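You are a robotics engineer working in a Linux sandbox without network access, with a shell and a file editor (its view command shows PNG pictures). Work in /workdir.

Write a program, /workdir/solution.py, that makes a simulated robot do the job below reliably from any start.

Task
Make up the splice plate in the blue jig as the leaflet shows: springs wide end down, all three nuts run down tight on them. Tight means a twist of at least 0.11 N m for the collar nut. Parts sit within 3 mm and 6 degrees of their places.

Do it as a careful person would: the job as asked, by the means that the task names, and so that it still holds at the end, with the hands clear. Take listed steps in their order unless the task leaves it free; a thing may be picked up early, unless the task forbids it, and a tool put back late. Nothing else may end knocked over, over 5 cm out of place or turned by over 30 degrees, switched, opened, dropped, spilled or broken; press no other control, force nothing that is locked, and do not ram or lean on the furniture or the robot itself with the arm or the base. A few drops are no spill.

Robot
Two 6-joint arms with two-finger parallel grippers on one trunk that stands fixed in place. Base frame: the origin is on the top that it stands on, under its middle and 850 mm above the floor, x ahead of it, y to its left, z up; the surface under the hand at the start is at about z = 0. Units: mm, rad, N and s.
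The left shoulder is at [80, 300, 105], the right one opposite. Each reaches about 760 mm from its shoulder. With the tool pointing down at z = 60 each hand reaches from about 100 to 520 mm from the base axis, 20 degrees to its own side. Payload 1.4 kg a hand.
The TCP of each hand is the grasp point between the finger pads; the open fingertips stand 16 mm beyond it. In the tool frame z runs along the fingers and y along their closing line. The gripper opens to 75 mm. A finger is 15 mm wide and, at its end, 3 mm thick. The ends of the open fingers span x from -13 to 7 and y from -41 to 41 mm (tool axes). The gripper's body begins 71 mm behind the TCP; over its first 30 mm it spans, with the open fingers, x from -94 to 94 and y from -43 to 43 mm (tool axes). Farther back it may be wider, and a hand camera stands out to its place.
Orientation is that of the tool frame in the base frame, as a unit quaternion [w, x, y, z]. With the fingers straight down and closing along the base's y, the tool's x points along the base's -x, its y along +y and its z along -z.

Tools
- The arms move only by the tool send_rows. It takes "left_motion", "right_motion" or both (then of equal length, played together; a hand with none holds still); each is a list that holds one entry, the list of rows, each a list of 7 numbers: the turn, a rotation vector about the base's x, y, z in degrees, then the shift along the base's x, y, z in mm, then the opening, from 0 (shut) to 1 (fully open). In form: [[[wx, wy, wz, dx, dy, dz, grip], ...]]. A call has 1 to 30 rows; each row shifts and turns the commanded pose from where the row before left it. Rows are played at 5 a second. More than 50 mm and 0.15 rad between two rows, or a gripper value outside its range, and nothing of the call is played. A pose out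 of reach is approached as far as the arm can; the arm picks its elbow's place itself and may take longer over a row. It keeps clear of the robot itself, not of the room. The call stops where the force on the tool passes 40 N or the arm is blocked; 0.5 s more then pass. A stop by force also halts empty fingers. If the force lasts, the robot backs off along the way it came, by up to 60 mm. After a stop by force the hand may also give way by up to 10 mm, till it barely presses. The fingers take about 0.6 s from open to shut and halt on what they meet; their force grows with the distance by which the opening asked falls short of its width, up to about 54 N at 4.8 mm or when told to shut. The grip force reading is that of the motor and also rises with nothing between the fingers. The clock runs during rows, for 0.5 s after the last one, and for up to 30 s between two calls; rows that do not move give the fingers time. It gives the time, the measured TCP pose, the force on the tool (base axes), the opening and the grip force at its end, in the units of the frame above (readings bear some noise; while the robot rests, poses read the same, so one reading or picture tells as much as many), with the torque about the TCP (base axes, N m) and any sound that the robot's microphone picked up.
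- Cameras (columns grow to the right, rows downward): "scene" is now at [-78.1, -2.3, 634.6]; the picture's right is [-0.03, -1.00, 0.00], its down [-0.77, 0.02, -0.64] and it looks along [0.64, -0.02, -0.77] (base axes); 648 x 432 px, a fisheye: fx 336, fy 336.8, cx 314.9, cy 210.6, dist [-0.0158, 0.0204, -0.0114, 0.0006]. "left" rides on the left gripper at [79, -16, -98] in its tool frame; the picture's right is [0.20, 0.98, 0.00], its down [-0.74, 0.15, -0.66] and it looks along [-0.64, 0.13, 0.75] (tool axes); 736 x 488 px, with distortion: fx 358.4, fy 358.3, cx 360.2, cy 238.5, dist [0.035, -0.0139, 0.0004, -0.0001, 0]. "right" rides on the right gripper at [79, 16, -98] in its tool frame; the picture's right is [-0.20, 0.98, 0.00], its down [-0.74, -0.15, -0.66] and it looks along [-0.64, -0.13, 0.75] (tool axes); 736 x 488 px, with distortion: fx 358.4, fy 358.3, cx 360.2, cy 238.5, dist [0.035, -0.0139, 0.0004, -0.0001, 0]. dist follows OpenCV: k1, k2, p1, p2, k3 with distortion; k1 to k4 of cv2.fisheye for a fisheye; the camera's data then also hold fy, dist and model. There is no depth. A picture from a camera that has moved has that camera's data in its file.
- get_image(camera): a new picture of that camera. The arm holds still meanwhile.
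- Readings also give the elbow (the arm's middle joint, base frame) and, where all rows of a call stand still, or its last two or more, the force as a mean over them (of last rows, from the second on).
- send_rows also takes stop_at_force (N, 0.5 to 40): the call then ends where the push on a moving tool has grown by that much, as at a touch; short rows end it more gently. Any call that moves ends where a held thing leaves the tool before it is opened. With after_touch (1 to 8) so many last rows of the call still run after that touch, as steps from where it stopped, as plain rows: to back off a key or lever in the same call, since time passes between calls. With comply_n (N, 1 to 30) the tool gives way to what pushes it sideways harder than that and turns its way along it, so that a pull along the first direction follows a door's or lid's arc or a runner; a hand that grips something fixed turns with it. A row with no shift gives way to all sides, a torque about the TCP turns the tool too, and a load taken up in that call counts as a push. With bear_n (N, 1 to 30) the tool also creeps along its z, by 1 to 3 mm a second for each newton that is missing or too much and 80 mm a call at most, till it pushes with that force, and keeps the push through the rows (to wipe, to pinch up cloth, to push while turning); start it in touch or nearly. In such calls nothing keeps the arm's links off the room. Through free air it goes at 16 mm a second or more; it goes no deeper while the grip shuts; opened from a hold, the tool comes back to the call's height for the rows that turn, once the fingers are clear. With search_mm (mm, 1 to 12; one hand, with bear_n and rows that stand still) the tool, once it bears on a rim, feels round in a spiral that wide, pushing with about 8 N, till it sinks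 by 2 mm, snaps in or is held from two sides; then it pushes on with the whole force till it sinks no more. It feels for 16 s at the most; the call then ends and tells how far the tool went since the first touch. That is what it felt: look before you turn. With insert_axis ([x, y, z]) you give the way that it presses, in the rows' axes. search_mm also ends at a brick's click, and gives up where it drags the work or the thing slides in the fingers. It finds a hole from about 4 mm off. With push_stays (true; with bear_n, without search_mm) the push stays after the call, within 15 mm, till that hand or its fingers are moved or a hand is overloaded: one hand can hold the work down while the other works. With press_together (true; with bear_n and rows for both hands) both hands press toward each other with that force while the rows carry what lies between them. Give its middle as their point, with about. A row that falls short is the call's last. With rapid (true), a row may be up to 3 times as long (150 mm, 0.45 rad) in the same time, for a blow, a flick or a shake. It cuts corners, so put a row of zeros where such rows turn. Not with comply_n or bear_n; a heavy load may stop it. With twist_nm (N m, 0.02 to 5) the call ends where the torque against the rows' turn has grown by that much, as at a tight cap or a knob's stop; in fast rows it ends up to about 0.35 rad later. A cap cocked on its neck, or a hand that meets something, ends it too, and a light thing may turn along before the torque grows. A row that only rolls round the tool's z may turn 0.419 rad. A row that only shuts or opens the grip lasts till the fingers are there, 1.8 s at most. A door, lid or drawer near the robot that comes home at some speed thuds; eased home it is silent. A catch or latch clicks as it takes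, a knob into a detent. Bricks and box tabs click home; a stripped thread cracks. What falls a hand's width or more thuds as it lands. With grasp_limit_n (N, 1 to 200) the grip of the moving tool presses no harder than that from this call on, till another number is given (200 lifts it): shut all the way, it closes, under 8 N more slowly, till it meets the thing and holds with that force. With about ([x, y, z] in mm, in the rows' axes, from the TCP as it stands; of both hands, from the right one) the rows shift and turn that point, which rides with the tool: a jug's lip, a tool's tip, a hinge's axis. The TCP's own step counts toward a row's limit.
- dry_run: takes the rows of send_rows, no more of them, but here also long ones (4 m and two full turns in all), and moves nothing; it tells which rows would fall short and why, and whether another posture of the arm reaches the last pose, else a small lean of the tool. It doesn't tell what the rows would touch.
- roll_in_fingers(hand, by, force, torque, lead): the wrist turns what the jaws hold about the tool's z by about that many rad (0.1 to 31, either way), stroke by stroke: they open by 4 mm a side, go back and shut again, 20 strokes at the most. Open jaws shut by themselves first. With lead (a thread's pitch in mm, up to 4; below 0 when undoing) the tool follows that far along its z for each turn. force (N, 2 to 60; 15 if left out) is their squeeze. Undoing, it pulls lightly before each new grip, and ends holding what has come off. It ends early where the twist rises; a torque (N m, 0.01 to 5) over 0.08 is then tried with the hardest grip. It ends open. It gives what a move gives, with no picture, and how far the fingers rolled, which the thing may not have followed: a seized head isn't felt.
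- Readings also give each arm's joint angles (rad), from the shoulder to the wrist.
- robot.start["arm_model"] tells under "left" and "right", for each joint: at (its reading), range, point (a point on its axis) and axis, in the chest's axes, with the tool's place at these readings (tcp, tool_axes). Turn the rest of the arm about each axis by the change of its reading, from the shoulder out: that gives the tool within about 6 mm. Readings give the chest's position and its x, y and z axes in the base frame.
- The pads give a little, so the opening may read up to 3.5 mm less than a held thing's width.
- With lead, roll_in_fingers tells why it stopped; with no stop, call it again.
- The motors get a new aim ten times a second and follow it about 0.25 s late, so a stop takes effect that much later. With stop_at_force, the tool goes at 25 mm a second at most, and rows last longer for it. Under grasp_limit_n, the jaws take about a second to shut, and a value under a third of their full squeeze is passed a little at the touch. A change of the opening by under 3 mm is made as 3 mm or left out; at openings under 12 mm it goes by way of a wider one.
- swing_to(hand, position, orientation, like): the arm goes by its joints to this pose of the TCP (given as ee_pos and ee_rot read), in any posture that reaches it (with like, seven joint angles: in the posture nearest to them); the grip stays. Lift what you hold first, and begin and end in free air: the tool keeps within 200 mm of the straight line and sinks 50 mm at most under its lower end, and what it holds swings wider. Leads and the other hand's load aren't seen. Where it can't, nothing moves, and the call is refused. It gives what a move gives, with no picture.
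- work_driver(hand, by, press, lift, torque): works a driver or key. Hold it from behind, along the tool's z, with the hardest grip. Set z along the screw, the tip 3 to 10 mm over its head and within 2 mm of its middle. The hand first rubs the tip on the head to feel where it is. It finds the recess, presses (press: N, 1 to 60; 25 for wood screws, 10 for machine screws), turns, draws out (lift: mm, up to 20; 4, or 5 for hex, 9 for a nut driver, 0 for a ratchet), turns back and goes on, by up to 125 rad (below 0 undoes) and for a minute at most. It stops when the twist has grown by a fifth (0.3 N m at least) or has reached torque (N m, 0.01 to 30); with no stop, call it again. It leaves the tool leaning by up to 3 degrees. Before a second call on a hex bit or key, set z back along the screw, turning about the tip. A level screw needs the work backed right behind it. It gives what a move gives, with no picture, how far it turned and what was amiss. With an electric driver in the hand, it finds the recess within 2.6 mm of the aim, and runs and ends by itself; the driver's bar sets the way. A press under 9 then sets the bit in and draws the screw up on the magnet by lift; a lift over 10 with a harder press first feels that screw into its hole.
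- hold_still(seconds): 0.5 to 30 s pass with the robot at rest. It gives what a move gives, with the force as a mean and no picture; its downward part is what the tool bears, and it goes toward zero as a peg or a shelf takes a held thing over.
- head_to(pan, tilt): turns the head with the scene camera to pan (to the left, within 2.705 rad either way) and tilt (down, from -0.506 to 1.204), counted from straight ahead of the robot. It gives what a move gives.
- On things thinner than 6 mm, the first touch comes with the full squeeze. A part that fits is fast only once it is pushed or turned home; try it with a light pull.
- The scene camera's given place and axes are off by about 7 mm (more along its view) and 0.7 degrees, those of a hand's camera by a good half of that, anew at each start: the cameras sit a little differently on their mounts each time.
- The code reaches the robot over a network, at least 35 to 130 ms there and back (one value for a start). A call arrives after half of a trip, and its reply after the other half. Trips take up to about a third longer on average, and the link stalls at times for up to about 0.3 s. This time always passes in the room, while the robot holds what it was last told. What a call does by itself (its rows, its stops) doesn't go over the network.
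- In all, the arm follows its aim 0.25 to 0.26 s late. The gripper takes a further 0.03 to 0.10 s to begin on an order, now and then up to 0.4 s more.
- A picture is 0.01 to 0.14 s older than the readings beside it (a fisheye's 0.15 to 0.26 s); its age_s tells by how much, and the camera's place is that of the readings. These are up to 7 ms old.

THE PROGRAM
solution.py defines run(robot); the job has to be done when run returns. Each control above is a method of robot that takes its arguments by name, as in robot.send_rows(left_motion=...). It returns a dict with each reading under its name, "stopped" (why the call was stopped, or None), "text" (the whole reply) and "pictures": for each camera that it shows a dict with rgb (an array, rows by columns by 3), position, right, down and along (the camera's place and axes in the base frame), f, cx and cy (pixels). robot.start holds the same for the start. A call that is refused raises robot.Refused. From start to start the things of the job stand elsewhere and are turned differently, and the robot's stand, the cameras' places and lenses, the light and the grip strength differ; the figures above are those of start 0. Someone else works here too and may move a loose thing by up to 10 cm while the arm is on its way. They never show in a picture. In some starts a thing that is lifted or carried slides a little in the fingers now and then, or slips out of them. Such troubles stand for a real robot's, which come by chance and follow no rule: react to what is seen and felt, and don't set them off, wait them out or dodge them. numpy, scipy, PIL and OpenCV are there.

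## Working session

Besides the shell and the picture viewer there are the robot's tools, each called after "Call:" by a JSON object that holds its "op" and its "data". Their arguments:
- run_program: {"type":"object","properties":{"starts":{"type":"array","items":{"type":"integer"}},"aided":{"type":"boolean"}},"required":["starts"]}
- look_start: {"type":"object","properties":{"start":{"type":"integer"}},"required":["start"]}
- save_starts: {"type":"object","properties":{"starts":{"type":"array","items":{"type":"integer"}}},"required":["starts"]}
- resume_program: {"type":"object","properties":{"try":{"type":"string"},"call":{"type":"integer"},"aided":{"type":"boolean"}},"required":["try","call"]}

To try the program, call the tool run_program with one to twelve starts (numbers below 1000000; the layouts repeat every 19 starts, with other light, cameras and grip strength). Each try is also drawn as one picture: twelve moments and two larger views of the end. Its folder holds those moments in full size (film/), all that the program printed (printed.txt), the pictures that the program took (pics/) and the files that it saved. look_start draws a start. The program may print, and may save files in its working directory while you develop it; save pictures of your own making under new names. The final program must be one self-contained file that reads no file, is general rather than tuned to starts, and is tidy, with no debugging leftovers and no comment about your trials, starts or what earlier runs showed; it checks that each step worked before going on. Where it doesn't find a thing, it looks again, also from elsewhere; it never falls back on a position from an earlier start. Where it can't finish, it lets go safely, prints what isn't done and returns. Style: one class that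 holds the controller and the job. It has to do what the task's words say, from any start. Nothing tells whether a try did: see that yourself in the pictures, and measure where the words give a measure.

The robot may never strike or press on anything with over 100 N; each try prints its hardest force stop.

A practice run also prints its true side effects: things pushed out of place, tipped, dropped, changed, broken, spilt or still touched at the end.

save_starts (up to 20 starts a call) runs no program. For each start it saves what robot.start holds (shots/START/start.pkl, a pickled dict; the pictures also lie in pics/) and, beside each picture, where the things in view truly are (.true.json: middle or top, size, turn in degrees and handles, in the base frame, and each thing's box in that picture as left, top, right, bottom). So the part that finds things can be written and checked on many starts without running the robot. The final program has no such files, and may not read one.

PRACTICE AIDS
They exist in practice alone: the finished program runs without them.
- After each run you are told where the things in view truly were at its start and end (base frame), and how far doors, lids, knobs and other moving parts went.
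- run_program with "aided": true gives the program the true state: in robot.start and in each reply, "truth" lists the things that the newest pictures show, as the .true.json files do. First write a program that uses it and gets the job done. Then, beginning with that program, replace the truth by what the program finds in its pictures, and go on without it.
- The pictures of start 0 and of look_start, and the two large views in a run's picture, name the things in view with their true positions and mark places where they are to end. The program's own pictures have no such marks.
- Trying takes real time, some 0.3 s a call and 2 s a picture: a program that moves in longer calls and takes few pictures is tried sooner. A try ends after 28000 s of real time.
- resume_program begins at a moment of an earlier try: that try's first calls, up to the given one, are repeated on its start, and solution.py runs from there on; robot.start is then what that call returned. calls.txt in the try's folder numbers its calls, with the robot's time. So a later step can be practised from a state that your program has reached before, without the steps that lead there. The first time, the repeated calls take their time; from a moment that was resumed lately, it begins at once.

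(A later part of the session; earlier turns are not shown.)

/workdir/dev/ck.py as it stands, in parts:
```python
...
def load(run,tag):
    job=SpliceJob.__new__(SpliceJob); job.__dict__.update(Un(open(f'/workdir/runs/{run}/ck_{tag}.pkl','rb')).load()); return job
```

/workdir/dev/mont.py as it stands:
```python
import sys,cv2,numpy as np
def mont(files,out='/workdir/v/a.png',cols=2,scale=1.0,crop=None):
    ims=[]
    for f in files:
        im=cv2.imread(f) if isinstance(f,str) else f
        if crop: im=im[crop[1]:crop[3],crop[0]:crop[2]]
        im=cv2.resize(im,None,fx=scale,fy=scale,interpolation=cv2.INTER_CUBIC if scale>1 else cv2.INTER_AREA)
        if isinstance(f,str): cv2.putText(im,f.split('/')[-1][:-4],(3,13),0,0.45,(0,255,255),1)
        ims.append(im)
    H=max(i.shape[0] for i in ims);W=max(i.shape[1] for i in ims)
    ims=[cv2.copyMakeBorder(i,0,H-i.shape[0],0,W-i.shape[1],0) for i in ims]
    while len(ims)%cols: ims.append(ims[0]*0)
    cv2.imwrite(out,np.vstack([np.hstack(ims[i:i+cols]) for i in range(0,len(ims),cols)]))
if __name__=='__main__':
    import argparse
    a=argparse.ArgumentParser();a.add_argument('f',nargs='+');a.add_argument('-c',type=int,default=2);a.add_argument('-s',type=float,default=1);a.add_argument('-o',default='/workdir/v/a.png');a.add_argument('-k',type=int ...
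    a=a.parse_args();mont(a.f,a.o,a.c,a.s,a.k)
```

Call:
{"op": "run_program", "data": {"starts": [133,134,135,136,137,138,139,140,141,142,143,144]}}

```text
start 133: the program ran to its end; ended at 5124 s after 2709 calls; force stops 0; side effects: none; picture: runs/019_start133/film.png
truly, at the start (base frame, mm): splice plate middle [280.0, 393.0, 27.0], turned -90.0 degrees; bare bolt middle [224.0, 330.0, 38.0], turned 135.0 degrees; dished washer middle [280.0, -155.0, 23.0], turned -90.0 degrees; cone spring middle [344.0, -168.0, 23.0], turned -151.0 degrees; dished washer middle [280.0, -220.0, 23.0], turned -90.0 degrees; cone spring middle [369.0, -224.0, 23.0], turned 128.0 degrees; bare bolt middle [210.0, 212.0, 38.0], turned 118.0 degrees; dished washer middle [280.0, -285.0, 23.0], turned -90.0 degrees; cone spring middle [350.0, -285.0, 23.0], turned -90.0 degrees; collar nut middle [315.0, -95.0, 19.0], turned 154.0 degrees; collar nut middle [420.0, -220.0, 19.0], turned -90.0 degrees; collar nut middle [232.0, -313.0, 19.0], turned 175.0 degrees; bolt jig middle [280.0, 100.0, 24.0], turned -90.0 degrees; green kit board middle [375.0, 100.0, 12.0], turned -90.0 degrees; leaflet middle [473.0, 100.0, 145.0], turned -90.0 degrees; short bracket middle [470.0, -580.0, 6.0], turned -20.0 degrees
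truly, at the end (base frame, mm): splice plate middle [280.0, 99.0, 40.0], turned 90.0 degrees; bare bolt middle [280.0, 100.0, 52.0], turned 91.0 degrees; dished washer middle [280.0, 200.0, 44.0], turned 58.0 degrees; cone spring middle [280.0, 199.0, 57.0], turned -99.0 degrees; bare bolt middle [280.0, 200.0, 52.0], turned 89.0 degrees; dished washer middle [280.0, 99.0, 44.0], turned -135.0 degrees; cone spring middle [279.0, 99.0, 57.0], turned -56.0 degrees; bare bolt middle [280.0, 0.0, 52.0], turned 90.0 degrees; dished washer middle [279.0, 0.0, 45.0], turned 0.0 degrees; cone spring middle [279.0, -1.0, 57.0], turned -148.0 degrees; collar nut middle [280.0, 200.0, 74.0], turned 157.0 degrees; collar nut middle [420.0, -220.0, 19.0], turned -90.0 degrees; collar nut middle [232.0, -313.0, 19.0], turned 175.0 degrees; ring spanner middle [246.0, -553.0, 4.0], turned -78.0 degrees; marker pen middle [330.0, -540.0, 9.0], turned -65.0 degrees; hammer bolt middle [314.0, 641.0, 26.0], turned -33.0 degrees
truly, parts that move: sprung washer slides from 0 (shut) to 18 (open) mm: -0 at the start, -0 to 8 on the way, -0 at the end; flange nut turns from 0 (shut) to 3703 (open) degrees: 0 at the start, 0 to 0 on the way, 0 at the end; flange nut turns from 0 (shut) to 3703 (open) degrees: 0 at the start, 0 to 0 on the way, 0 at the end; flange nut turns from 0 (shut) to 3703 (open) degrees: -0 at the start, -0 to -0 on the way, -0 at the end; flange nut turns from 0 (shut) to 2051 (open) degrees: 0 at the start, 0 to 0 on the way, 0 at the end; flange nut turns from 0 (shut) to 3703 (open) degrees: -0 at the start, -0 to -0 on the way, -0 at the end; flange nut turns from 0 (shut) to 3703 (open) degrees: 0 at the start, 0 to 0 on the way, 0 at the end
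Stopped, as no spring was found.
Not fitted: 1 x spring, 2 x nut

start 134: the program ran to its end; ended at 2100 s after 1292 calls; force stops 0; side effects: none; picture: runs/019_start134/film.png
truly, at the start (base frame, mm): splice plate middle [280.0, 393.0, 27.0], turned -90.0 degrees; bare bolt middle [468.0, 552.0, 6.0], turned -67.0 degrees; dished washer middle [280.0, -155.0, 23.0], turned -90.0 degrees; cone spring middle [181.0, -119.0, 23.0], turned -15.0 degrees; bare bolt middle [457.0, 360.0, 38.0], turned 21.0 degrees; dished washer middle [280.0, -220.0, 23.0], turned -90.0 degrees; cone spring middle [471.0, -175.0, 23.0], turned -115.0 degrees; bare bolt middle [351.0, 60.0, 38.0], turned -85.0 degrees; dished washer middle [280.0, -285.0, 23.0], turned -90.0 degrees; cone spring middle [395.0, -339.0, 17.0], turned 67.0 degrees; collar nut middle [303.0, -100.0, 19.0], turned 51.0 degrees; collar nut middle [490.0, -252.0, 19.0], turned 103.0 degrees; collar nut middle [473.0, -341.0, 7.0], turned 61.0 degrees; bolt jig middle [280.0, 100.0, 24.0], turned -90.0 degrees; green kit board middle [375.0, 100.0, 12.0], turned -90.0 degrees; leaflet middle [473.0, 100.0, 145.0], turned -90.0 degrees
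truly, at the end (base frame, mm): splice plate middle [280.0, 100.0, 40.0], turned 90.0 degrees; dished washer middle [278.0, 200.0, 44.0], turned 60.0 degrees; bare bolt middle [280.0, 100.0, 52.0], turned 88.0 degrees; dished washer middle [279.0, 100.0, 44.0], turned -135.0 degrees; cone spring middle [281.0, 99.0, 57.0], turned -146.0 degrees; bare bolt middle [280.0, 0.0, 52.0], turned -92.0 degrees; dished washer middle [282.0, 0.0, 44.0], turned -60.0 degrees; cone spring middle [282.0, 1.0, 57.0], turned 23.0 degrees; collar nut middle [280.0, 0.0, 74.0], turned -26.0 degrees; collar nut middle [280.0, 200.0, 74.0], turned 95.0 degrees; collar nut middle [280.0, 100.0, 74.0], turned -145.0 degrees; ring spanner middle [246.0, -553.0, 4.0], turned -78.0 degrees; marker pen middle [330.0, -540.0, 9.0], turned -65.0 degrees; short bracket middle [470.0, -580.0, 6.0], turned -20.0 degrees; bolt jig middle [280.0, 100.0, 24.0], turned -90.0 degrees; flange nut middle [338.0, -765.0, 126.0], turned to 0.0 degrees (shut 0.0, open 1438.0)
truly, parts that move: flange nut turns from 0 (shut) to 3703 (open) degrees: -0 at the start, -0 to -0 on the way, 0 at the end; sprung washer slides from 0 (shut) to 18 (open) mm: -0 at the start, -0 to 8 on the way, 8 at the end; flange nut turns from 0 (shut) to 3703 (open) degrees: -0 at the start, -0 to -0 on the way, -0 at the end; flange nut turns from 0 (shut) to 3703 (open) degrees: 0 at the start, 0 to 0 on the way, 0 at the end; flange nut turns from 0 (shut) to 2051 (open) degrees: 0 at the start, 0 to 0 on the way, 0 at the end; flange nut turns from 0 (shut) to 1438 (open) degrees: 0 at the start, 0 to 0 on the way, 0 at the end
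The splice plate is made up and its three nuts are tight.

start 135: the program ran to its end; ended at 1755 s after 1040 calls; force stops 0; side effects: none; picture: runs/019_start135/film.png
truly, at the start (base frame, mm): splice plate middle [280.0, 293.0, 27.0], turned -90.0 degrees; bare bolt middle [469.0, 313.0, 38.0], turned 123.0 degrees; dished washer middle [280.0, -255.0, 23.0], turned -90.0 degrees; cone spring middle [190.0, -5.0, 23.0], turned -144.0 degrees; bare bolt middle [505.0, 266.0, 38.0], turned -145.0 degrees; dished washer middle [280.0, -320.0, 23.0], turned -90.0 degrees; cone spring middle [350.0, -320.0, 23.0], turned -90.0 degrees; bare bolt middle [222.0, 162.0, 38.0], turned 77.0 degrees; dished washer middle [280.0, -385.0, 23.0], turned -90.0 degrees; cone spring middle [388.0, -435.0, 18.0], turned 71.0 degrees; collar nut middle [212.0, -121.0, 19.0], turned 11.0 degrees; collar nut middle [420.0, -320.0, 19.0], turned -90.0 degrees; collar nut middle [510.0, -409.0, 19.0], turned 13.0 degrees; slotted rail middle [645.0, 392.0, 50.0], turned -89.0 degrees; slotted rail middle [650.0, -191.0, 50.0], turned -90.0 degrees; sprung washer middle [649.0, 152.0, 111.0], slid to 8.0 (shut 0.0, open 18.0)
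truly, at the end (base frame, mm): splice plate middle [280.0, 0.0, 40.0], turned 90.0 degrees; bare bolt middle [280.0, 100.0, 52.0], turned 88.0 degrees; dished washer middle [280.0, 100.0, 44.0], turned -105.0 degrees; cone spring middle [281.0, 102.0, 57.0], turned -89.0 degrees; bare bolt middle [280.0, 0.0, 52.0], turned -92.0 degrees; dished washer middle [281.0, 0.0, 44.0], turned 6.0 degrees; cone spring middle [280.0, -1.0, 57.0], turned -21.0 degrees; bare bolt middle [280.0, -100.0, 52.0], turned 88.0 degrees; dished washer middle [279.0, -101.0, 44.0], turned -75.0 degrees; cone spring middle [280.0, -99.0, 57.0], turned -53.0 degrees; collar nut middle [280.0, 100.0, 74.0], turned -82.0 degrees; collar nut middle [280.0, 0.0, 74.0], turned 37.0 degrees; collar nut middle [280.0, -100.0, 74.0], turned 156.0 degrees; ring spanner middle [246.0, -653.0, 4.0], turned -78.0 degrees; marker pen middle [330.0, -640.0, 9.0], turned -65.0 degrees; short bracket middle [470.0, -680.0, 6.0], turned -20.0 degrees
truly, parts that move: sprung washer slides from 0 (shut) to 18 (open) mm: 8 at the start, -0 to 8 on the way, -0 at the end; flange nut turns from 0 (shut) to 3703 (open) degrees: -0 at the start, -0 to -0 on the way, 0 at the end; flange nut turns from 0 (shut) to 3703 (open) degrees: -0 at the start, -0 to -0 on the way, -0 at the end; flange nut turns from 0 (shut) to 3703 (open) degrees: -0 at the start, -0 to -0 on the way, -0 at the end; flange nut turns from 0 (shut) to 3703 (open) degrees: 0 at the start, 0 to 0 on the way, 0 at the end; flange nut turns from 0 (shut) to 3703 (open) degrees: 0 at the start, 0 to 0 on the way, 0 at the end; flange nut turns from 0 (shut) to 2051 (open) degrees: 0 at the start, 0 to 0 on the way, 0 at the end
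The splice plate is made up and its three nuts are tight.

start 136: the program ran to its end; ended at 1464 s after 929 calls; force stops 0; side effects: none; picture: runs/019_start136/film.png
truly, at the start (base frame, mm): splice plate middle [280.0, 393.0, 27.0], turned -90.0 degrees; bare bolt middle [210.0, 448.0, 38.0], turned -105.0 degrees; dished washer middle [280.0, -155.0, 23.0], turned -90.0 degrees; cone spring middle [342.0, -147.0, 23.0], turned -95.0 degrees; bare bolt middle [461.0, 408.0, 38.0], turned 69.0 degrees; dished washer middle [280.0, -220.0, 23.0], turned -90.0 degrees; cone spring middle [350.0, -220.0, 23.0], turned -90.0 degrees; bare bolt middle [402.0, 543.0, 26.0], turned 59.0 degrees; dished washer middle [280.0, -285.0, 23.0], turned -90.0 degrees; cone spring middle [485.0, -238.0, 23.0], turned -94.0 degrees; collar nut middle [320.0, -65.0, 19.0], turned -23.0 degrees; collar nut middle [405.0, -233.0, 19.0], turned 146.0 degrees; collar nut middle [420.0, -285.0, 19.0], turned -90.0 degrees; bolt jig middle [280.0, 100.0, 24.0], turned -90.0 degrees; green kit board middle [375.0, 100.0, 12.0], turned -90.0 degrees; leaflet middle [473.0, 100.0, 145.0], turned -90.0 degrees
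truly, at the end (base frame, mm): splice plate middle [281.0, 100.0, 40.0], turned 90.0 degrees; bare bolt middle [280.0, 100.0, 52.0], turned -92.0 degrees; cone spring middle [280.0, 200.0, 57.0], turned -25.0 degrees; bare bolt middle [280.0, 0.0, 52.0], turned 88.0 degrees; dished washer middle [281.0, 100.0, 44.0], turned 60.0 degrees; cone spring middle [281.0, 99.0, 57.0], turned 26.0 degrees; dished washer middle [280.0, -1.0, 44.0], turned -30.0 degrees; cone spring middle [281.0, 0.0, 57.0], turned 16.0 degrees; collar nut middle [280.0, 200.0, 74.0], turned 36.0 degrees; collar nut middle [280.0, 100.0, 74.0], turned -144.0 degrees; collar nut middle [280.0, 0.0, 74.0], turned -26.0 degrees; ring spanner middle [246.0, -553.0, 4.0], turned -78.0 degrees; marker pen middle [330.0, -540.0, 9.0], turned -65.0 degrees; short bracket middle [470.0, -580.0, 6.0], turned -20.0 degrees; bolt jig middle [280.0, 100.0, 24.0], turned -90.0 degrees; flange nut middle [338.0, -765.0, 126.0], turned to 0.0 degrees (shut 0.0, open 1438.0)
truly, parts that move: flange nut turns from 0 (shut) to 3703 (open) degrees: 0 at the start, 0 to 0 on the way, 0 at the end; sprung washer slides from 0 (shut) to 18 (open) mm: -0 at the start, -0 to -0 on the way, -0 at the end; flange nut turns from 0 (shut) to 1438 (open) degrees: 0 at the start, 0 to 0 on the way, 0 at the end
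The splice plate is made up and its three nuts are tight.

start 137: the program ran to its end; ended at 1734 s after 985 calls; force stops 0; side effects: none; picture: runs/019_start137/film.png
truly, at the start (base frame, mm): splice plate middle [230.0, 343.0, 27.0], turned -90.0 degrees; bare bolt middle [334.0, 493.0, 26.0], turned -127.0 degrees; dished washer middle [230.0, -205.0, 23.0], turned -90.0 degrees; cone spring middle [300.0, -205.0, 23.0], turned -90.0 degrees; bare bolt middle [452.0, 320.0, 38.0], turned 66.0 degrees; dished washer middle [230.0, -270.0, 23.0], turned -90.0 degrees; cone spring middle [300.0, -270.0, 23.0], turned -90.0 degrees; bare bolt middle [416.0, 412.0, 38.0], turned 32.0 degrees; dished washer middle [230.0, -335.0, 23.0], turned -90.0 degrees; cone spring middle [376.0, -362.0, 23.0], turned 31.0 degrees; collar nut middle [150.0, -85.0, 19.0], turned -73.0 degrees; collar nut middle [370.0, -270.0, 19.0], turned -90.0 degrees; collar nut middle [432.0, -346.0, 19.0], turned -151.0 degrees; slotted rail middle [600.0, -141.0, 50.0], turned -90.0 degrees; leaflet middle [423.0, 50.0, 145.0], turned -90.0 degrees; green kit board middle [325.0, 50.0, 12.0], turned -90.0 degrees
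truly, at the end (base frame, mm): splice plate middle [230.0, 48.0, 40.0], turned 90.0 degrees; dished washer middle [228.0, 151.0, 44.0], turned -60.0 degrees; cone spring middle [231.0, 149.0, 57.0], turned 131.0 degrees; dished washer middle [230.0, 51.0, 44.0], turned -30.0 degrees; cone spring middle [230.0, 50.0, 57.0], turned -6.0 degrees; bare bolt middle [230.0, 50.0, 52.0], turned -92.0 degrees; dished washer middle [230.0, -50.0, 44.0], turned -30.0 degrees; cone spring middle [230.0, -49.0, 57.0], turned 163.0 degrees; collar nut middle [230.0, 150.0, 74.0], turned -84.0 degrees; collar nut middle [230.0, 50.0, 74.0], turned 27.0 degrees; collar nut middle [230.0, -50.0, 74.0], turned 152.0 degrees; ring spanner middle [196.0, -603.0, 4.0], turned -78.0 degrees; marker pen middle [280.0, -590.0, 9.0], turned -65.0 degrees; short bracket middle [420.0, -630.0, 6.0], turned -20.0 degrees; deep socket middle [361.0, 789.0, 195.0], turned to -0.0 degrees (shut 0.0, open 360.0); flange nut middle [288.0, -815.0, 126.0], turned to 0.0 degrees (shut 0.0, open 1438.0)
truly, parts that move: sprung washer slides from 0 (shut) to 18 (open) mm: -0 at the start, -0 to 8 on the way, -0 at the end; deep socket turns from 0 (shut) to 360 (open) degrees: -0 at the start, -0 to -0 on the way, -0 at the end; flange nut turns from 0 (shut) to 3703 (open) degrees: 0 at the start, 0 to 0 on the way, 0 at the end; flange nut turns from 0 (shut) to 3703 (open) degrees: -0 at the start, -0 to -0 on the way, -0 at the end; flange nut turns from 0 (shut) to 3703 (open) degrees: -0 at the start, -0 to -0 on the way, -0 at the end; flange nut turns from 0 (shut) to 3703 (open) degrees: 0 at the start, 0 to 0 on the way, 0 at the end; flange nut turns from 0 (shut) to 2051 (open) degrees: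 0 at the start, 0 to 0 on the way, 0 at the end; flange nut turns from 0 (shut) to 1438 (open) degrees: 0 at the start, 0 to 0 on the way, 0 at the end
The splice plate is made up and its three nuts are tight.

start 138: the program ran to its end; ended at 327 s after 159 calls; force stops 0; side effects: none; picture: runs/019_start138/film.png
truly, at the start (base frame, mm): splice plate middle [280.0, 793.0, 27.0], turned -90.0 degrees; bare bolt middle [441.0, 827.0, 38.0], turned -27.0 degrees; dished washer middle [280.0, 245.0, 23.0], turned -90.0 degrees; cone spring middle [344.0, 233.0, 23.0], turned -175.0 degrees; bare bolt middle [224.0, 701.0, 38.0], turned 150.0 degrees; dished washer middle [280.0, 180.0, 23.0], turned -90.0 degrees; cone spring middle [350.0, 180.0, 23.0], turned -90.0 degrees; bare bolt middle [223.0, 837.0, 38.0], turned -112.0 degrees; dished washer middle [280.0, 115.0, 23.0], turned -90.0 degrees; cone spring middle [360.0, 86.0, 23.0], turned -31.0 degrees; collar nut middle [235.0, 296.0, 19.0], turned -148.0 degrees; collar nut middle [420.0, 180.0, 19.0], turned -90.0 degrees; collar nut middle [216.0, 62.0, 7.0], turned 142.0 degrees; sprung washer middle [438.0, -365.0, 111.0], slid to 11.0 (shut 0.0, open 18.0); flange nut middle [338.0, -365.0, 126.0], turned to 0.0 degrees (shut 0.0, open 1438.0); sprung washer middle [338.0, -365.0, 111.0], slid to 11.0 (shut 0.0, open 18.0)
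truly, at the end (base frame, mm): bare bolt middle [441.0, 827.0, 38.0], turned -27.0 degrees; dished washer middle [280.0, 245.0, 23.0], turned -90.0 degrees; cone spring middle [344.0, 233.0, 23.0], turned -175.0 degrees; bare bolt middle [280.0, 500.0, 52.0], turned 90.0 degrees; dished washer middle [280.0, 180.0, 23.0], turned -90.0 degrees; cone spring middle [350.0, 180.0, 23.0], turned -90.0 degrees; bare bolt middle [280.0, 600.0, 52.0], turned 89.0 degrees; dished washer middle [280.0, 115.0, 23.0], turned -90.0 degrees; cone spring middle [360.0, 86.0, 23.0], turned -31.0 degrees; collar nut middle [235.0, 296.0, 19.0], turned -148.0 degrees; collar nut middle [420.0, 180.0, 19.0], turned -90.0 degrees; collar nut middle [216.0, 62.0, 7.0], turned 142.0 degrees; flange nut middle [338.0, -365.0, 126.0], turned to 0.0 degrees (shut 0.0, open 1438.0); sprung washer middle [338.0, -365.0, 111.0], slid to 11.0 (shut 0.0, open 18.0); hammer bolt middle [338.0, -365.0, 112.0], turned -90.0 degrees; rail offcut middle [338.0, -365.0, 50.0], turned -180.0 degrees
truly, parts that move: sprung washer slides from 0 (shut) to 18 (open) mm: 11 at the start, 11 to 11 on the way, 11 at the end; flange nut turns from 0 (shut) to 1438 (open) degrees: 0 at the start, 0 to 0 on the way, 0 at the end; flange nut turns from 0 (shut) to 1438 (open) degrees: 0 at the start, 0 to 0 on the way, 0 at the end; flange nut turns from 0 (shut) to 1438 (open) degrees: 0 at the start, 0 to 0 on the way, 0 at the end
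Stopped, as the bolt cannot be gripped where it lies.
Not fitted: 1 x bolt, 1 x plate, 3 x washer, 3 x spring, 3 x nut

start 139: the program ran to its end; ended at 1768 s after 1076 calls; force stops 0; side effects: none; picture: runs/019_start139/film.png
truly, at the start (base frame, mm): splice plate middle [230.0, 443.0, 27.0], turned -90.0 degrees; bare bolt middle [394.0, 469.0, 38.0], turned 60.0 degrees; dished washer middle [230.0, -105.0, 23.0], turned -90.0 degrees; cone spring middle [300.0, -105.0, 23.0], turned -90.0 degrees; dished washer middle [230.0, -170.0, 23.0], turned -90.0 degrees; cone spring middle [300.0, -170.0, 23.0], turned -90.0 degrees; bare bolt middle [370.0, 392.0, 38.0], turned 47.0 degrees; dished washer middle [230.0, -235.0, 23.0], turned -90.0 degrees; cone spring middle [407.0, -299.0, 11.0], turned -26.0 degrees; collar nut middle [152.0, 11.0, 19.0], turned -168.0 degrees; collar nut middle [288.0, -213.0, 19.0], turned 2.0 degrees; collar nut middle [468.0, -214.0, 19.0], turned 129.0 degrees; leaflet middle [423.0, 150.0, 145.0], turned -90.0 degrees; green kit board middle [325.0, 150.0, 12.0], turned -90.0 degrees; bolt jig middle [230.0, 150.0, 24.0], turned -90.0 degrees; short bracket middle [420.0, -530.0, 6.0], turned -20.0 degrees
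truly, at the end (base frame, mm): splice plate middle [229.0, 149.0, 40.0], turned 90.0 degrees; dished washer middle [230.0, 250.0, 44.0], turned 45.0 degrees; cone spring middle [230.0, 248.0, 57.0], turned -17.0 degrees; bare bolt middle [230.0, 49.0, 52.0], turned 88.0 degrees; dished washer middle [229.0, 151.0, 44.0], turned -150.0 degrees; cone spring middle [230.0, 148.0, 57.0], turned 32.0 degrees; dished washer middle [230.0, 48.0, 44.0], turned -44.0 degrees; cone spring middle [231.0, 50.0, 57.0], turned 36.0 degrees; collar nut middle [230.0, 249.0, 74.0], turned -144.0 degrees; collar nut middle [230.0, 149.0, 74.0], turned 157.0 degrees; collar nut middle [230.0, 49.0, 74.0], turned -157.0 degrees; ring spanner middle [196.0, -503.0, 4.0], turned -78.0 degrees; marker pen middle [280.0, -490.0, 9.0], turned -65.0 degrees; short bracket middle [420.0, -530.0, 6.0], turned -20.0 degrees; bolt jig middle [230.0, 150.0, 24.0], turned -90.0 degrees; rail offcut middle [288.0, -715.0, 50.0], turned -180.0 degrees
truly, parts that move: flange nut turns from 0 (shut) to 3703 (open) degrees: -0 at the start, -0 to -0 on the way, 0 at the end; flange nut turns from 0 (shut) to 1438 (open) degrees: 0 at the start, 0 to 0 on the way, 0 at the end; flange nut turns from 0 (shut) to 2051 (open) degrees: 0 at the start, 0 to 0 on the way, 0 at the end
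The splice plate is made up and its three nuts are tight.

start 140: the program ran to its end; ended at 1615 s after 983 calls; force stops 0; side effects: none; picture: runs/019_start140/film.png
truly, at the start (base frame, mm): splice plate middle [280.0, 343.0, 27.0], turned -90.0 degrees; bare bolt middle [435.0, 292.0, 38.0], turned -88.0 degrees; dished washer middle [280.0, -205.0, 23.0], turned -90.0 degrees; cone spring middle [337.0, -143.0, 23.0], turned 93.0 degrees; bare bolt middle [195.0, 385.0, 38.0], turned -173.0 degrees; dished washer middle [280.0, -270.0, 23.0], turned -90.0 degrees; cone spring middle [345.0, -255.0, 23.0], turned 76.0 degrees; bare bolt middle [200.0, 312.0, 38.0], turned -67.0 degrees; dished washer middle [280.0, -335.0, 23.0], turned -90.0 degrees; cone spring middle [372.0, -373.0, 23.0], turned -47.0 degrees; collar nut middle [209.0, -32.0, 19.0], turned -27.0 degrees; collar nut middle [395.0, -274.0, 19.0], turned 38.0 degrees; collar nut middle [432.0, -372.0, 19.0], turned -34.0 degrees; bolt jig middle [280.0, 50.0, 24.0], turned -90.0 degrees; green kit board middle [375.0, 50.0, 12.0], turned -90.0 degrees; leaflet middle [473.0, 50.0, 145.0], turned -90.0 degrees
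truly, at the end (base frame, mm): splice plate middle [280.0, 50.0, 40.0], turned 90.0 degrees; bare bolt middle [280.0, -50.0, 52.0], turned 88.0 degrees; dished washer middle [280.0, 149.0, 44.0], turned -45.0 degrees; dished washer middle [280.0, 51.0, 44.0], turned -136.0 degrees; cone spring middle [281.0, 51.0, 57.0], turned -69.0 degrees; dished washer middle [279.0, -51.0, 44.0], turned -16.0 degrees; cone spring middle [280.0, -50.0, 57.0], turned -37.0 degrees; collar nut middle [280.0, 150.0, 74.0], turned -26.0 degrees; collar nut middle [280.0, 50.0, 74.0], turned 158.0 degrees; collar nut middle [280.0, -50.0, 74.0], turned -87.0 degrees; ring spanner middle [246.0, -603.0, 4.0], turned -78.0 degrees; marker pen middle [330.0, -590.0, 9.0], turned -65.0 degrees; short bracket middle [470.0, -630.0, 6.0], turned -20.0 degrees; bolt jig middle [280.0, 50.0, 24.0], turned -90.0 degrees; flange nut middle [338.0, -815.0, 126.0], turned to 0.0 degrees (shut 0.0, open 1438.0); sprung washer middle [338.0, -815.0, 111.0], slid to 11.0 (shut 0.0, open 18.0)
truly, parts that move: sprung washer slides from 0 (shut) to 18 (open) mm: -0 at the start, -0 to 11 on the way, 11 at the end; flange nut turns from 0 (shut) to 3703 (open) degrees: 0 at the start, 0 to 0 on the way, -0 at the end; flange nut turns from 0 (shut) to 3703 (open) degrees: 0 at the start, 0 to 0 on the way, 0 at the end; flange nut turns from 0 (shut) to 3703 (open) degrees: -0 at the start, -0 to -0 on the way, -0 at the end; flange nut turns from 0 (shut) to 3703 (open) degrees: -0 at the start, -0 to -0 on the way, -0 at the end; flange nut turns from 0 (shut) to 2051 (open) degrees: 0 at the start, 0 to 0 on the way, 0 at the end; flange nut turns from 0 (shut) to 1438 (open) degrees: 0 at the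 start, 0 to 0 on the way, 0 at the end
The splice plate is made up and its three nuts are tight.

start 141: the program ran to its end; ended at 1638 s after 973 calls; force stops 0; side effects: none; picture: runs/019_start141/film.png
truly, at the start (base frame, mm): splice plate middle [230.0, 393.0, 27.0], turned -90.0 degrees; bare bolt middle [425.0, 500.0, 38.0], turned -14.0 degrees; dished washer middle [230.0, -155.0, 23.0], turned -90.0 degrees; cone spring middle [300.0, -155.0, 23.0], turned -90.0 degrees; bare bolt middle [386.0, 386.0, 38.0], turned 116.0 degrees; dished washer middle [230.0, -220.0, 23.0], turned -90.0 degrees; cone spring middle [401.0, -218.0, 23.0], turned 52.0 degrees; bare bolt middle [393.0, 446.0, 38.0], turned -69.0 degrees; dished washer middle [230.0, -285.0, 23.0], turned -90.0 degrees; cone spring middle [429.0, -290.0, 23.0], turned 160.0 degrees; collar nut middle [347.0, -169.0, 19.0], turned 158.0 degrees; collar nut middle [348.0, -233.0, 19.0], turned -52.0 degrees; collar nut middle [368.0, -335.0, 13.0], turned 174.0 degrees; leaflet middle [423.0, 100.0, 145.0], turned -90.0 degrees; green kit board middle [325.0, 100.0, 12.0], turned -90.0 degrees; bolt jig middle [230.0, 100.0, 24.0], turned -90.0 degrees
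truly, at the end (base frame, mm): splice plate middle [230.0, 100.0, 40.0], turned 90.0 degrees; dished washer middle [229.0, 199.0, 44.0], turned 60.0 degrees; bare bolt middle [230.0, 0.0, 52.0], turned 88.0 degrees; dished washer middle [230.0, 100.0, 44.0], turned -119.0 degrees; cone spring middle [230.0, 100.0, 57.0], turned 38.0 degrees; dished washer middle [230.0, -1.0, 44.0], turned -60.0 degrees; cone spring middle [230.0, 1.0, 57.0], turned -153.0 degrees; collar nut middle [230.0, 200.0, 74.0], turned 36.0 degrees; collar nut middle [230.0, 99.0, 74.0], turned -24.0 degrees; collar nut middle [230.0, 0.0, 74.0], turned -80.0 degrees; ring spanner middle [196.0, -553.0, 4.0], turned -78.0 degrees; marker pen middle [280.0, -540.0, 9.0], turned -65.0 degrees; short bracket middle [420.0, -580.0, 6.0], turned -20.0 degrees; flange nut middle [288.0, -765.0, 126.0], turned to 0.0 degrees (shut 0.0, open 1438.0); sprung washer middle [288.0, -765.0, 111.0], slid to 11.0 (shut 0.0, open 18.0); bolt jig middle [230.0, 100.0, 24.0], turned -90.0 degrees
truly, parts that move: flange nut turns from 0 (shut) to 3703 (open) degrees: -0 at the start, -0 to -0 on the way, 0 at the end; sprung washer slides from 0 (shut) to 18 (open) mm: -0 at the start, -0 to 11 on the way, 11 at the end; flange nut turns from 0 (shut) to 3703 (open) degrees: -0 at the start, -0 to -0 on the way, -0 at the end; flange nut turns from 0 (shut) to 3703 (open) degrees: 0 at the start, 0 to 0 on the way, 0 at the end; flange nut turns from 0 (shut) to 3703 (open) degrees: 0 at the start, 0 to 0 on the way, 0 at the end; flange nut turns from 0 (shut) to 3703 (open) degrees: -0 at the start, -0 to -0 on the way, -0 at the end; flange nut turns from 0 (shut) to 1438 (open) degrees: 0 at the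 start, 0 to 0 on the way, 0 at the end
The splice plate is made up and its three nuts are tight.

start 142: the program ran to its end; ended at 1483 s after 998 calls; force stops 0; side effects: none; picture: runs/019_start142/film.png
truly, at the start (base frame, mm): splice plate middle [280.0, 443.0, 27.0], turned -90.0 degrees; bare bolt middle [207.0, 361.0, 38.0], turned -55.0 degrees; dished washer middle [280.0, -105.0, 23.0], turned -90.0 degrees; cone spring middle [350.0, -105.0, 23.0], turned -90.0 degrees; bare bolt middle [446.0, 557.0, 38.0], turned -95.0 degrees; dished washer middle [280.0, -170.0, 23.0], turned -90.0 degrees; cone spring middle [357.0, -192.0, 23.0], turned 168.0 degrees; bare bolt middle [213.0, 176.0, 38.0], turned 153.0 degrees; dished washer middle [280.0, -235.0, 23.0], turned -90.0 degrees; cone spring middle [370.0, -242.0, 23.0], turned -7.0 degrees; collar nut middle [186.0, -69.0, 19.0], turned 134.0 degrees; collar nut middle [420.0, -170.0, 19.0], turned -90.0 degrees; collar nut middle [511.0, -256.0, 19.0], turned -64.0 degrees; bolt jig middle [280.0, 150.0, 24.0], turned -90.0 degrees; green kit board middle [375.0, 150.0, 12.0], turned -90.0 degrees; leaflet middle [473.0, 150.0, 145.0], turned -90.0 degrees
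truly, at the end (base frame, mm): splice plate middle [280.0, 149.0, 40.0], turned 90.0 degrees; dished washer middle [278.0, 248.0, 44.0], turned -120.0 degrees; cone spring middle [281.0, 250.0, 57.0], turned 55.0 degrees; dished washer middle [278.0, 149.0, 44.0], turned 90.0 degrees; cone spring middle [279.0, 149.0, 57.0], turned -156.0 degrees; bare bolt middle [280.0, 49.0, 52.0], turned -92.0 degrees; dished washer middle [279.0, 50.0, 44.0], turned 30.0 degrees; cone spring middle [279.0, 50.0, 57.0], turned 6.0 degrees; collar nut middle [280.0, 49.0, 74.0], turned 153.0 degrees; collar nut middle [280.0, 249.0, 74.0], turned 94.0 degrees; collar nut middle [280.0, 149.0, 74.0], turned -86.0 degrees; ring spanner middle [246.0, -503.0, 4.0], turned -78.0 degrees; marker pen middle [330.0, -490.0, 9.0], turned -65.0 degrees; short bracket middle [470.0, -530.0, 6.0], turned -20.0 degrees; bolt jig middle [280.0, 150.0, 24.0], turned -90.0 degrees; rail offcut middle [338.0, -715.0, 50.0], turned -180.0 degrees
truly, parts that move: flange nut turns from 0 (shut) to 3703 (open) degrees: -0 at the start, -0 to -0 on the way, 0 at the end
The splice plate is made up and its three nuts are tight.

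start 143: the program ran to its end; ended at 8960 s after 5728 calls; force stops 0; side effects: none; picture: runs/019_start143/film.png
truly, at the start (base frame, mm): splice plate middle [280.0, 393.0, 27.0], turned -90.0 degrees; bare bolt middle [340.0, 404.0, 38.0], turned 55.0 degrees; dished washer middle [280.0, -155.0, 23.0], turned -90.0 degrees; cone spring middle [479.0, -153.0, 23.0], turned -169.0 degrees; bare bolt middle [474.0, 405.0, 38.0], turned -57.0 degrees; dished washer middle [280.0, -220.0, 23.0], turned -90.0 degrees; cone spring middle [362.0, -235.0, 23.0], turned -15.0 degrees; bare bolt middle [212.0, 417.0, 38.0], turned 173.0 degrees; dished washer middle [280.0, -285.0, 23.0], turned -90.0 degrees; cone spring middle [334.0, -301.0, 23.0], turned 73.0 degrees; collar nut middle [499.0, -207.0, 19.0], turned 162.0 degrees; collar nut middle [332.0, -118.0, 19.0], turned -47.0 degrees; collar nut middle [418.0, -338.0, 7.0], turned -109.0 degrees; bolt jig middle [280.0, 100.0, 24.0], turned -90.0 degrees; green kit board middle [375.0, 100.0, 12.0], turned -90.0 degrees; leaflet middle [473.0, 100.0, 145.0], turned -90.0 degrees
truly, at the end (base frame, mm): splice plate middle [279.0, 99.0, 40.0], turned 89.0 degrees; bare bolt middle [277.0, -1.0, 52.0], turned 87.0 degrees; dished washer middle [280.0, 200.0, 44.0], turned 59.0 degrees; cone spring middle [274.0, 1.0, 57.0], turned -144.0 degrees; bare bolt middle [279.0, 100.0, 52.0], turned -91.0 degrees; dished washer middle [281.0, 99.0, 44.0], turned 62.0 degrees; dished washer middle [275.0, -3.0, 44.0], turned -73.0 degrees; cone spring middle [274.0, 1.0, 64.0], turned 108.0 degrees; collar nut middle [279.0, 100.0, 74.0], turned -124.0 degrees; collar nut middle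 [281.0, 200.0, 74.0], turned -79.0 degrees; collar nut middle [277.0, -1.0, 82.0], turned -146.0 degrees; ring spanner middle [246.0, -553.0, 4.0], turned -78.0 degrees; marker pen middle [330.0, -540.0, 9.0], turned -65.0 degrees; short bracket middle [470.0, -580.0, 6.0], turned -20.0 degrees; bolt jig middle [279.0, 99.0, 24.0], turned -91.0 degrees; flange nut middle [338.0, -765.0, 126.0], turned to 0.0 degrees (shut 0.0, open 1438.0)
truly, parts that move: flange nut turns from 0 (shut) to 3703 (open) degrees: -0 at the start, -0 to -0 on the way, -0 at the end; sprung washer slides from 0 (shut) to 18 (open) mm: -0 at the start, -0 to 8 on the way, -0 at the end; flange nut turns from 0 (shut) to 2051 (open) degrees: 0 at the start, 0 to 0 on the way, 0 at the end; flange nut turns from 0 (shut) to 1438 (open) degrees: 0 at the start, 0 to 0 on the way, 0 at the end
Not fitted: 1 x spring, 1 x nut

start 144: the program ran to its end; ended at 1933 s after 1347 calls; force stops 0; side effects: none; picture: runs/019_start144/film.png
truly, at the start (base frame, mm): splice plate middle [280.0, 443.0, 27.0], turned -90.0 degrees; bare bolt middle [211.0, 371.0, 38.0], turned -57.0 degrees; dished washer middle [280.0, -105.0, 23.0], turned -90.0 degrees; cone spring middle [350.0, -105.0, 23.0], turned -90.0 degrees; dished washer middle [280.0, -170.0, 23.0], turned -90.0 degrees; cone spring middle [350.0, -170.0, 23.0], turned -90.0 degrees; bare bolt middle [444.0, 628.0, 6.0], turned -3.0 degrees; dished washer middle [280.0, -235.0, 23.0], turned -90.0 degrees; cone spring middle [353.0, -254.0, 23.0], turned -25.0 degrees; collar nut middle [348.0, -51.0, 19.0], turned -71.0 degrees; collar nut middle [430.0, -169.0, 19.0], turned -113.0 degrees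; collar nut middle [403.0, -310.0, 7.0], turned -155.0 degrees; bolt jig middle [280.0, 150.0, 24.0], turned -90.0 degrees; green kit board middle [375.0, 150.0, 12.0], turned -90.0 degrees; leaflet middle [473.0, 150.0, 145.0], turned -90.0 degrees; marker pen middle [330.0, -490.0, 9.0], turned -65.0 degrees
truly, at the end (base frame, mm): splice plate middle [280.0, 150.0, 40.0], turned 90.0 degrees; bare bolt middle [279.0, 50.0, 52.0], turned -90.0 degrees; dished washer middle [280.0, 249.0, 44.0], turned 60.0 degrees; cone spring middle [280.0, 249.0, 57.0], turned -20.0 degrees; bare bolt middle [280.0, 149.0, 52.0], turned -92.0 degrees; dished washer middle [281.0, 148.0, 44.0], turned -30.0 degrees; cone spring middle [280.0, 149.0, 57.0], turned -51.0 degrees; bare bolt middle [280.0, 249.0, 52.0], turned -92.0 degrees; dished washer middle [281.0, 48.0, 44.0], turned -15.0 degrees; cone spring middle [280.0, 49.0, 57.0], turned 66.0 degrees; collar nut middle [280.0, 249.0, 74.0], turned 157.0 degrees; collar nut middle [280.0, 149.0, 74.0], turned 97.0 degrees; collar nut middle [279.0, 50.0, 74.0], turned -26.0 degrees; ring spanner middle [246.0, -503.0, 4.0], turned -78.0 degrees; marker pen middle [330.0, -490.0, 9.0], turned -65.0 degrees; short bracket middle [470.0, -530.0, 6.0], turned -20.0 degrees
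truly, parts that move: flange nut turns from 0 (shut) to 1438 (open) degrees: 0 at the start, 0 to 0 on the way, 0 at the end; flange nut turns from 0 (shut) to 3703 (open) degrees: 0 at the start, 0 to 0 on the way, 0 at the end; sprung washer slides from 0 (shut) to 18 (open) mm: -0 at the start, -0 to -0 on the way, -0 at the end; flange nut turns from 0 (shut) to 3703 (open) degrees: -0 at the start, -0 to -0 on the way, -0 at the end; flange nut turns from 0 (shut) to 3703 (open) degrees: -0 at the start, -0 to -0 on the way, -0 at the end
The splice plate is made up and its three nuts are tight.
```

```bash
cd /workdir; ls runs/019_start133 runs/019_start133/film; ls runs/019_start133/pics | wc -l; ls runs/019_start133/pics | head -8; head -30 runs/019_start133/calls.txt | cut -c1-250; cat runs/019_start133/pics/$(ls runs/019_start133/pics | grep json | sed -n 20p)
```

```text
runs/019_start133:
calls.txt
film
film.png
pics
printed.txt
solution.py

runs/019_start133/film:
00_0s.png
01_106s.png
02_246s.png
03_478s.png
04_913s.png
05_1248s.png
06_1902s.png
07_2606s.png
08_3378s.png
09_3947s.png
10_4609s.png
11_5124s.png
1970
000_left.json
000_left.png
000_right.json
000_right.png
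000_scene.json
000_scene.png
008_scene.json
008_scene.png
1 1.2 s send_rows
2 3.8 s send_rows
3 5.7 s send_rows
4 8.3 s send_rows
5 9.5 s head_to
6 10.6 s hold_still
7 10.7 s get_image
8 13.5 s head_to
9 14.6 s hold_still
10 14.7 s get_image
11 17.9 s head_to
12 19.0 s hold_still
13 19.1 s get_image
14 20.3 s get_image
15 24.6 s send_rows
16 24.7 s get_image
17 28.0 s send_rows
18 28.1 s get_image
19 33.0 s send_rows
20 33.1 s get_image
21 33.3 s get_image
22 38.6 s send_rows
23 43.4 s send_rows
24 43.5 s get_image
25 46.1 s send_rows
26 46.2 s get_image
27 51.1 s send_rows
28 51.2 s get_image
29 55.7 s send_rows
30 59.0 s send_rows
{"position": [116.0, -267.2, 248.2], "right": [-0.1333, 0.9906, 0.0287], "down": [0.6522, 0.0658, 0.7552], "along": [0.7463, 0.1193, -0.6549], "f": 358.4, "cx": 360.2, "cy": 238.5, "fy": 358.3, "dist": [0.035, -0.0139, 0.0004, -0.0001, 0], "model": "radial", "age_s": 0.026}
```

View /workdir/runs/019_start133/film.png

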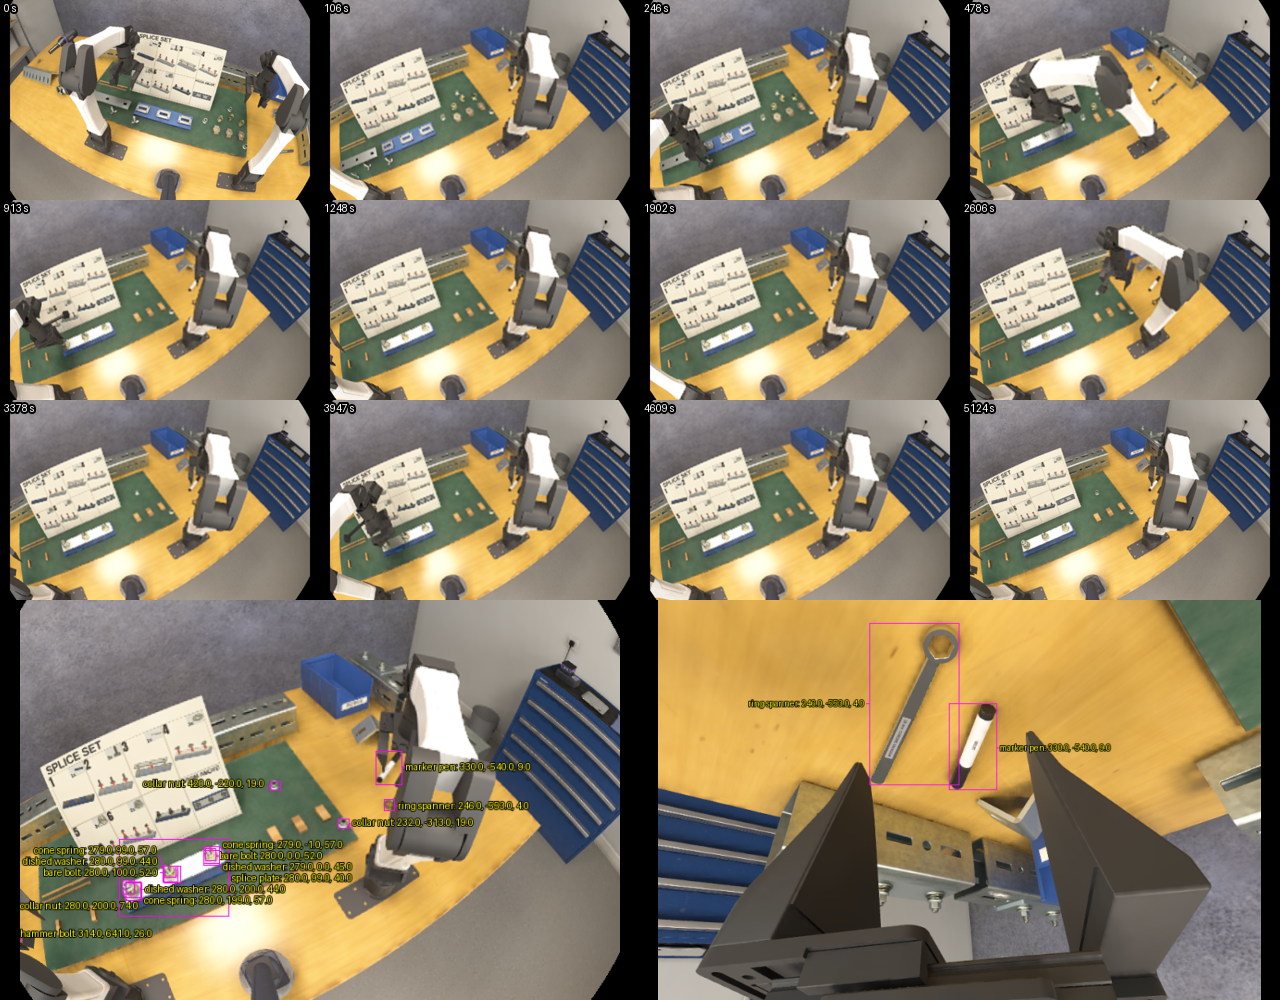

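```bash
cd /workdir; cat dev/lib.py | head -80; cat dev/ck.py; cat dev/raw.py; python - <<'E'
import json,glob,os
T={int(l.split()[0]):float(l.split()[1]) for l in open('/workdir/runs/019_start133/calls.txt') if l[0].isdigit()}
F=sorted(glob.glob('/workdir/runs/019_start133/pics/*.json'),key=lambda f:int(os.path.basename(f).split('_')[0]))
for f in F:
    n=int(os.path.basename(f).split('_')[0])
    t=T.get(n,0)
    if 600<t<1330:
        j=json.load(open(f)); print(n,os.path.basename(f).split('_')[1][0],int(t),[int(x) for x in j['position']],end=' | ')
E
```

```text
import glob,pickle,json,sys,os
sys.path.insert(0,'/workdir/dev')
from mont import mont
_src=''.join(open(_f).read() for _f in sorted(glob.glob('/workdir/src/*.py'))); open('/tmp/_src.py','w').write(_src); exec(compile(_src,'/tmp/_src.py','exec'))
def qm(q): return Rotation.from_quat([q[1],q[2],q[3],q[0]]).as_matrix()
def loadpic(f):
    d=json.load(open(f+'.json')); d['rgb']=cv2.imread(f+'.png')[...,::-1]; return d
def frames(run):
    L=pickle.load(open(run+'/log.pkl','rb')); fs=sorted(glob.glob(run+'/pics/*.png'),key=lambda f:int(os.path.basename(f).split('_')[0])); fs=[f[:-4] for f in fs if '/000_' not in f]
    j=0;out=[];last=None
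    for n,t,k,e,dt in L:
        if n=='get_image': out.append((fs[j],k['camera'],last,t)); j+=1
        elif 'left_ee_pos' in e: last=e
    return out
def overlay(view,edges,k=3,box=None,color=(0,0,255),pad=15,size=None):
    im=np.clip(np.exp(view.log)-25,0,255); im=(255*(im/255)**.75).astype(np.uint8)[...,::-1]
    uv=project(view,edges[:,:3]) if len(edges) else np.zeros((0,2))
    if box is None:
        c=(uv.min(0)+uv.max(0))/2; r=(uv.max(0)-uv.min(0)).max()/2+pad; box=[*(c-r),*(c+r)]
    if size: k=size/(box[2]-box[0])
    M=np.array([[k,0,-box[0]*k],[0,k,-box[1]*k]],float)
    o=cv2.warpAffine(np.ascontiguousarray(im),M,(int(round((box[2]-box[0])*k)),int(round((box[3]-box[1])*k))),flags=cv2.INTER_CUBIC)
    for p in uv:
        if abs(p).max()<2000: cv2.circle(o,tuple(((p-box[:2])*k*16).astype(int)),14,color,-1,cv2.LINE_AA,4)
    return o
np.set_printoptions(linewidth=200,suppress=True,precision=2)
KINDS={'bare bolt':BOLT,'splice plate':PLATE,'dished washer':WASHER,'cone spring':SPRING,'collar nut':NUT}
BYNAME={k.name:k for k in KINDS.values()}
def recs(run):
    V=pickle.load(open(run+'/views.pkl','rb')); fs=sorted([f[:-4] for f in glob.glob(run+'/pics/*.png') if '/000_' not in f],key=lambda f:int(os.path.basename(f).split('_')[0]))
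    L=[i for n,i,k,e,dt in pickle.load(open(run+'/log.pkl','rb')) if n=='get_image']; m=dict(zip(L,fs[len(fs)-len(L):]))
    for v in V: v['file']=m[v['n']]
    return V
def loadview(r):
    v=make_view(loadpic(r['file']),r['mount']); SpliceJob.mask_gripper(v,r['opening']); v.pose=r['pose']; v.tool=r['tool']; v.opening=r['opening']; v.rec=r; v.anchored=r['anchored']; return v
JIGS={0:(280,100),1:(280,100),2:(280,0),3:(280,100),4:(230,50),5:(280,500),6:(230,150),7:(280,50),8:(230,100),9:(280,150),10:(280,100),11:(280,150),12:(230,100),13:(230,0),14:(230,200),15:(230,50),16:(280,150),17:(280,100),18:(280,200)}
def jig_of(run): return np.array([*JIGS[int(run.rstrip('/').split('start')[-1])%19],0.])
from lib import *
class Un(pickle.Unpickler):
    def persistent_load(s,n): return BYNAME[n]
def load(run,tag):
    job=SpliceJob.__new__(SpliceJob); job.__dict__.update(Un(open(f'/workdir/runs/{run}/ck_{tag}.pkl','rb')).load()); return job
# raw.py run side n0 n1 : raw calls
import pickle,sys,numpy as np
np.set_printoptions(linewidth=200,suppress=True,precision=1)
run,side,a,b=sys.argv[1],{'l':'left','r':'right'}[sys.argv[2]],int(sys.argv[3]),int(sys.argv[4])
for name,n,k,e,_ in pickle.load(open(f'/workdir/runs/{run}/log.pkl','rb')):
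    if a<=n<=b and side+'_ee_pos' in e:
        m=k.get(side+'_motion'); s=np.sum(m[0],0) if m else None
        print(n,'%.1f'%e['time_s'],'cmd',s[3:6] if m else k,'pos',np.array(e[side+'_ee_pos']),'F',np.array(e[side+'_wrist_force']),'T',e[side+'_wrist_torque'],'w',e[side+'_width'],e['stopped'] or '')
410 l 601 [159, 235, 159] | 426 l 622 [160, 234, 127] | 432 l 628 [140, 244, 170] | 434 l 632 [251, 273, 225] | 436 l 635 [225, 147, 232] | 439 l 640 [298, 278, 215] | 442 l 652 [298, 278, 186] | 452 l 669 [299, 278, 215] | 454 l 671 [254, 271, 228] | 456 l 672 [226, 147, 231] | 458 l 675 [234, 131, 221] | 460 l 684 [235, 130, 192] | 475 l 696 [235, 131, 218] | 477 l 698 [251, 270, 228] | 479 l 699 [224, 146, 232] | 482 l 701 [274, 175, 224] | 484 l 703 [209, 64, 229] | 488 r 708 [307, -208, 198] | 490 r 711 [306, -203, 166] | 501 r 741 [351, 62, 234] | 508 r 756 [356, 65, 208] | 521 r 772 [356, 67, 174] | 531 r 780 [348, 65, 225] | 536 l 783 [274, 173, 227] | 538 l 785 [210, 65, 230] | 541 l 789 [290, 71, 225] | 543 l 792 [201, -20, 231] | 547 r 804 [369, -367, 182] | 549 r 810 [368, -369, 149] | 558 r 831 [224, -69, 230] | 564 r 837 [227, -64, 205] | 577 r 851 [226, -65, 171] | 586 r 859 [225, -67, 220] | 590 l 872 [290, 75, 228] | 592 l 875 [201, -21, 231] | 594 l 877 [252, 271, 228] | 597 l 882 [226, 144, 231] | 599 l 886 [201, 217, 227] | 602 r 888 [307, -184, 191] | 604 r 890 [311, -181, 148] | 611 r 895 [311, -181, 160] | 613 r 898 [326, -142, 170] | 629 r 925 [327, -139, 183] | 634 l 937 [176, -57, 189] | 636 l 939 [173, -57, 146] | 643 l 953 [216, 147, 231] | 649 l 968 [216, 141, 204] | 657 l 982 [339, 260, 191] | 662 l 993 [300, 122, 198] | 671 l 1009 [298, 122, 196] | 679 l 1022 [300, 123, 200] | 687 l 1038 [300, 123, 194] | 696 l 1056 [299, 122, 198] | 702 l 1063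 [298, 124, 195] | 708 l 1068 [299, 121, 195] | 714 l 1074 [299, 122, 194] | 724 l 1087 [267, 119, 193] | 734 l 1098 [273, 175, 230] | 736 l 1101 [209, 62, 232] | 738 l 1102 [210, 136, 227] | 740 l 1104 [251, 276, 219] | 742 l 1106 [204, -27, 224] | 744 l 1107 [205, 134, 217] | 746 l 1110 [257, 179, 201] | 748 l 1113 [257, 178, 162] | 756 l 1126 [256, 180, 144] | 769 l 1137 [250, 178, 199] | 771 l 1139 [251, 276, 219] | 773 l 1142 [201, -26, 224] | 775 l 1144 [251, 175, 200] | 777 l 1146 [256, 177, 162] | 785 l 1159 [256, 177, 144] | 797 l 1170 [251, 176, 200] | 799 l 1174 [251, 275, 220] | 801 l 1176 [200, -23, 224] | 804 l 1180 [251, 173, 200] | 806 l 1184 [256, 177, 161] | 813 l 1200 [257, 175, 144] | 824 l 1209 [253, 179, 201] | 826 l 1210 [250, 277, 220] | 828 l 1212 [201, -27, 223] | 830 l 1216 [252, 176, 200] | 832 l 1219 [256, 179, 161] | 838 l 1231 [255, 178, 145] | 849 l 1248 [251, 177, 199] | 851 l 1252 [250, 277, 220] | 853 l 1254 [200, -24, 224] | 856 l 1262 [246, 274, 215] | 858 l 1267 [204, -26, 226] | 860 l 1271 [206, 136, 218] | 862 l 1273 [277, 176, 224] | 864 l 1277 [206, 65, 228] | 866 l 1280 [205, 60, 217] | 868 l 1290 [204, 57, 168] | 883 l 1306 [205, 60, 212] | 885 l 1311 [275, 177, 224] | 887 l 1317 [253, 276, 217] | 889 l 1319 [203, -27, 226] | 891 l 1326 [207, 135, 218] | 
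```

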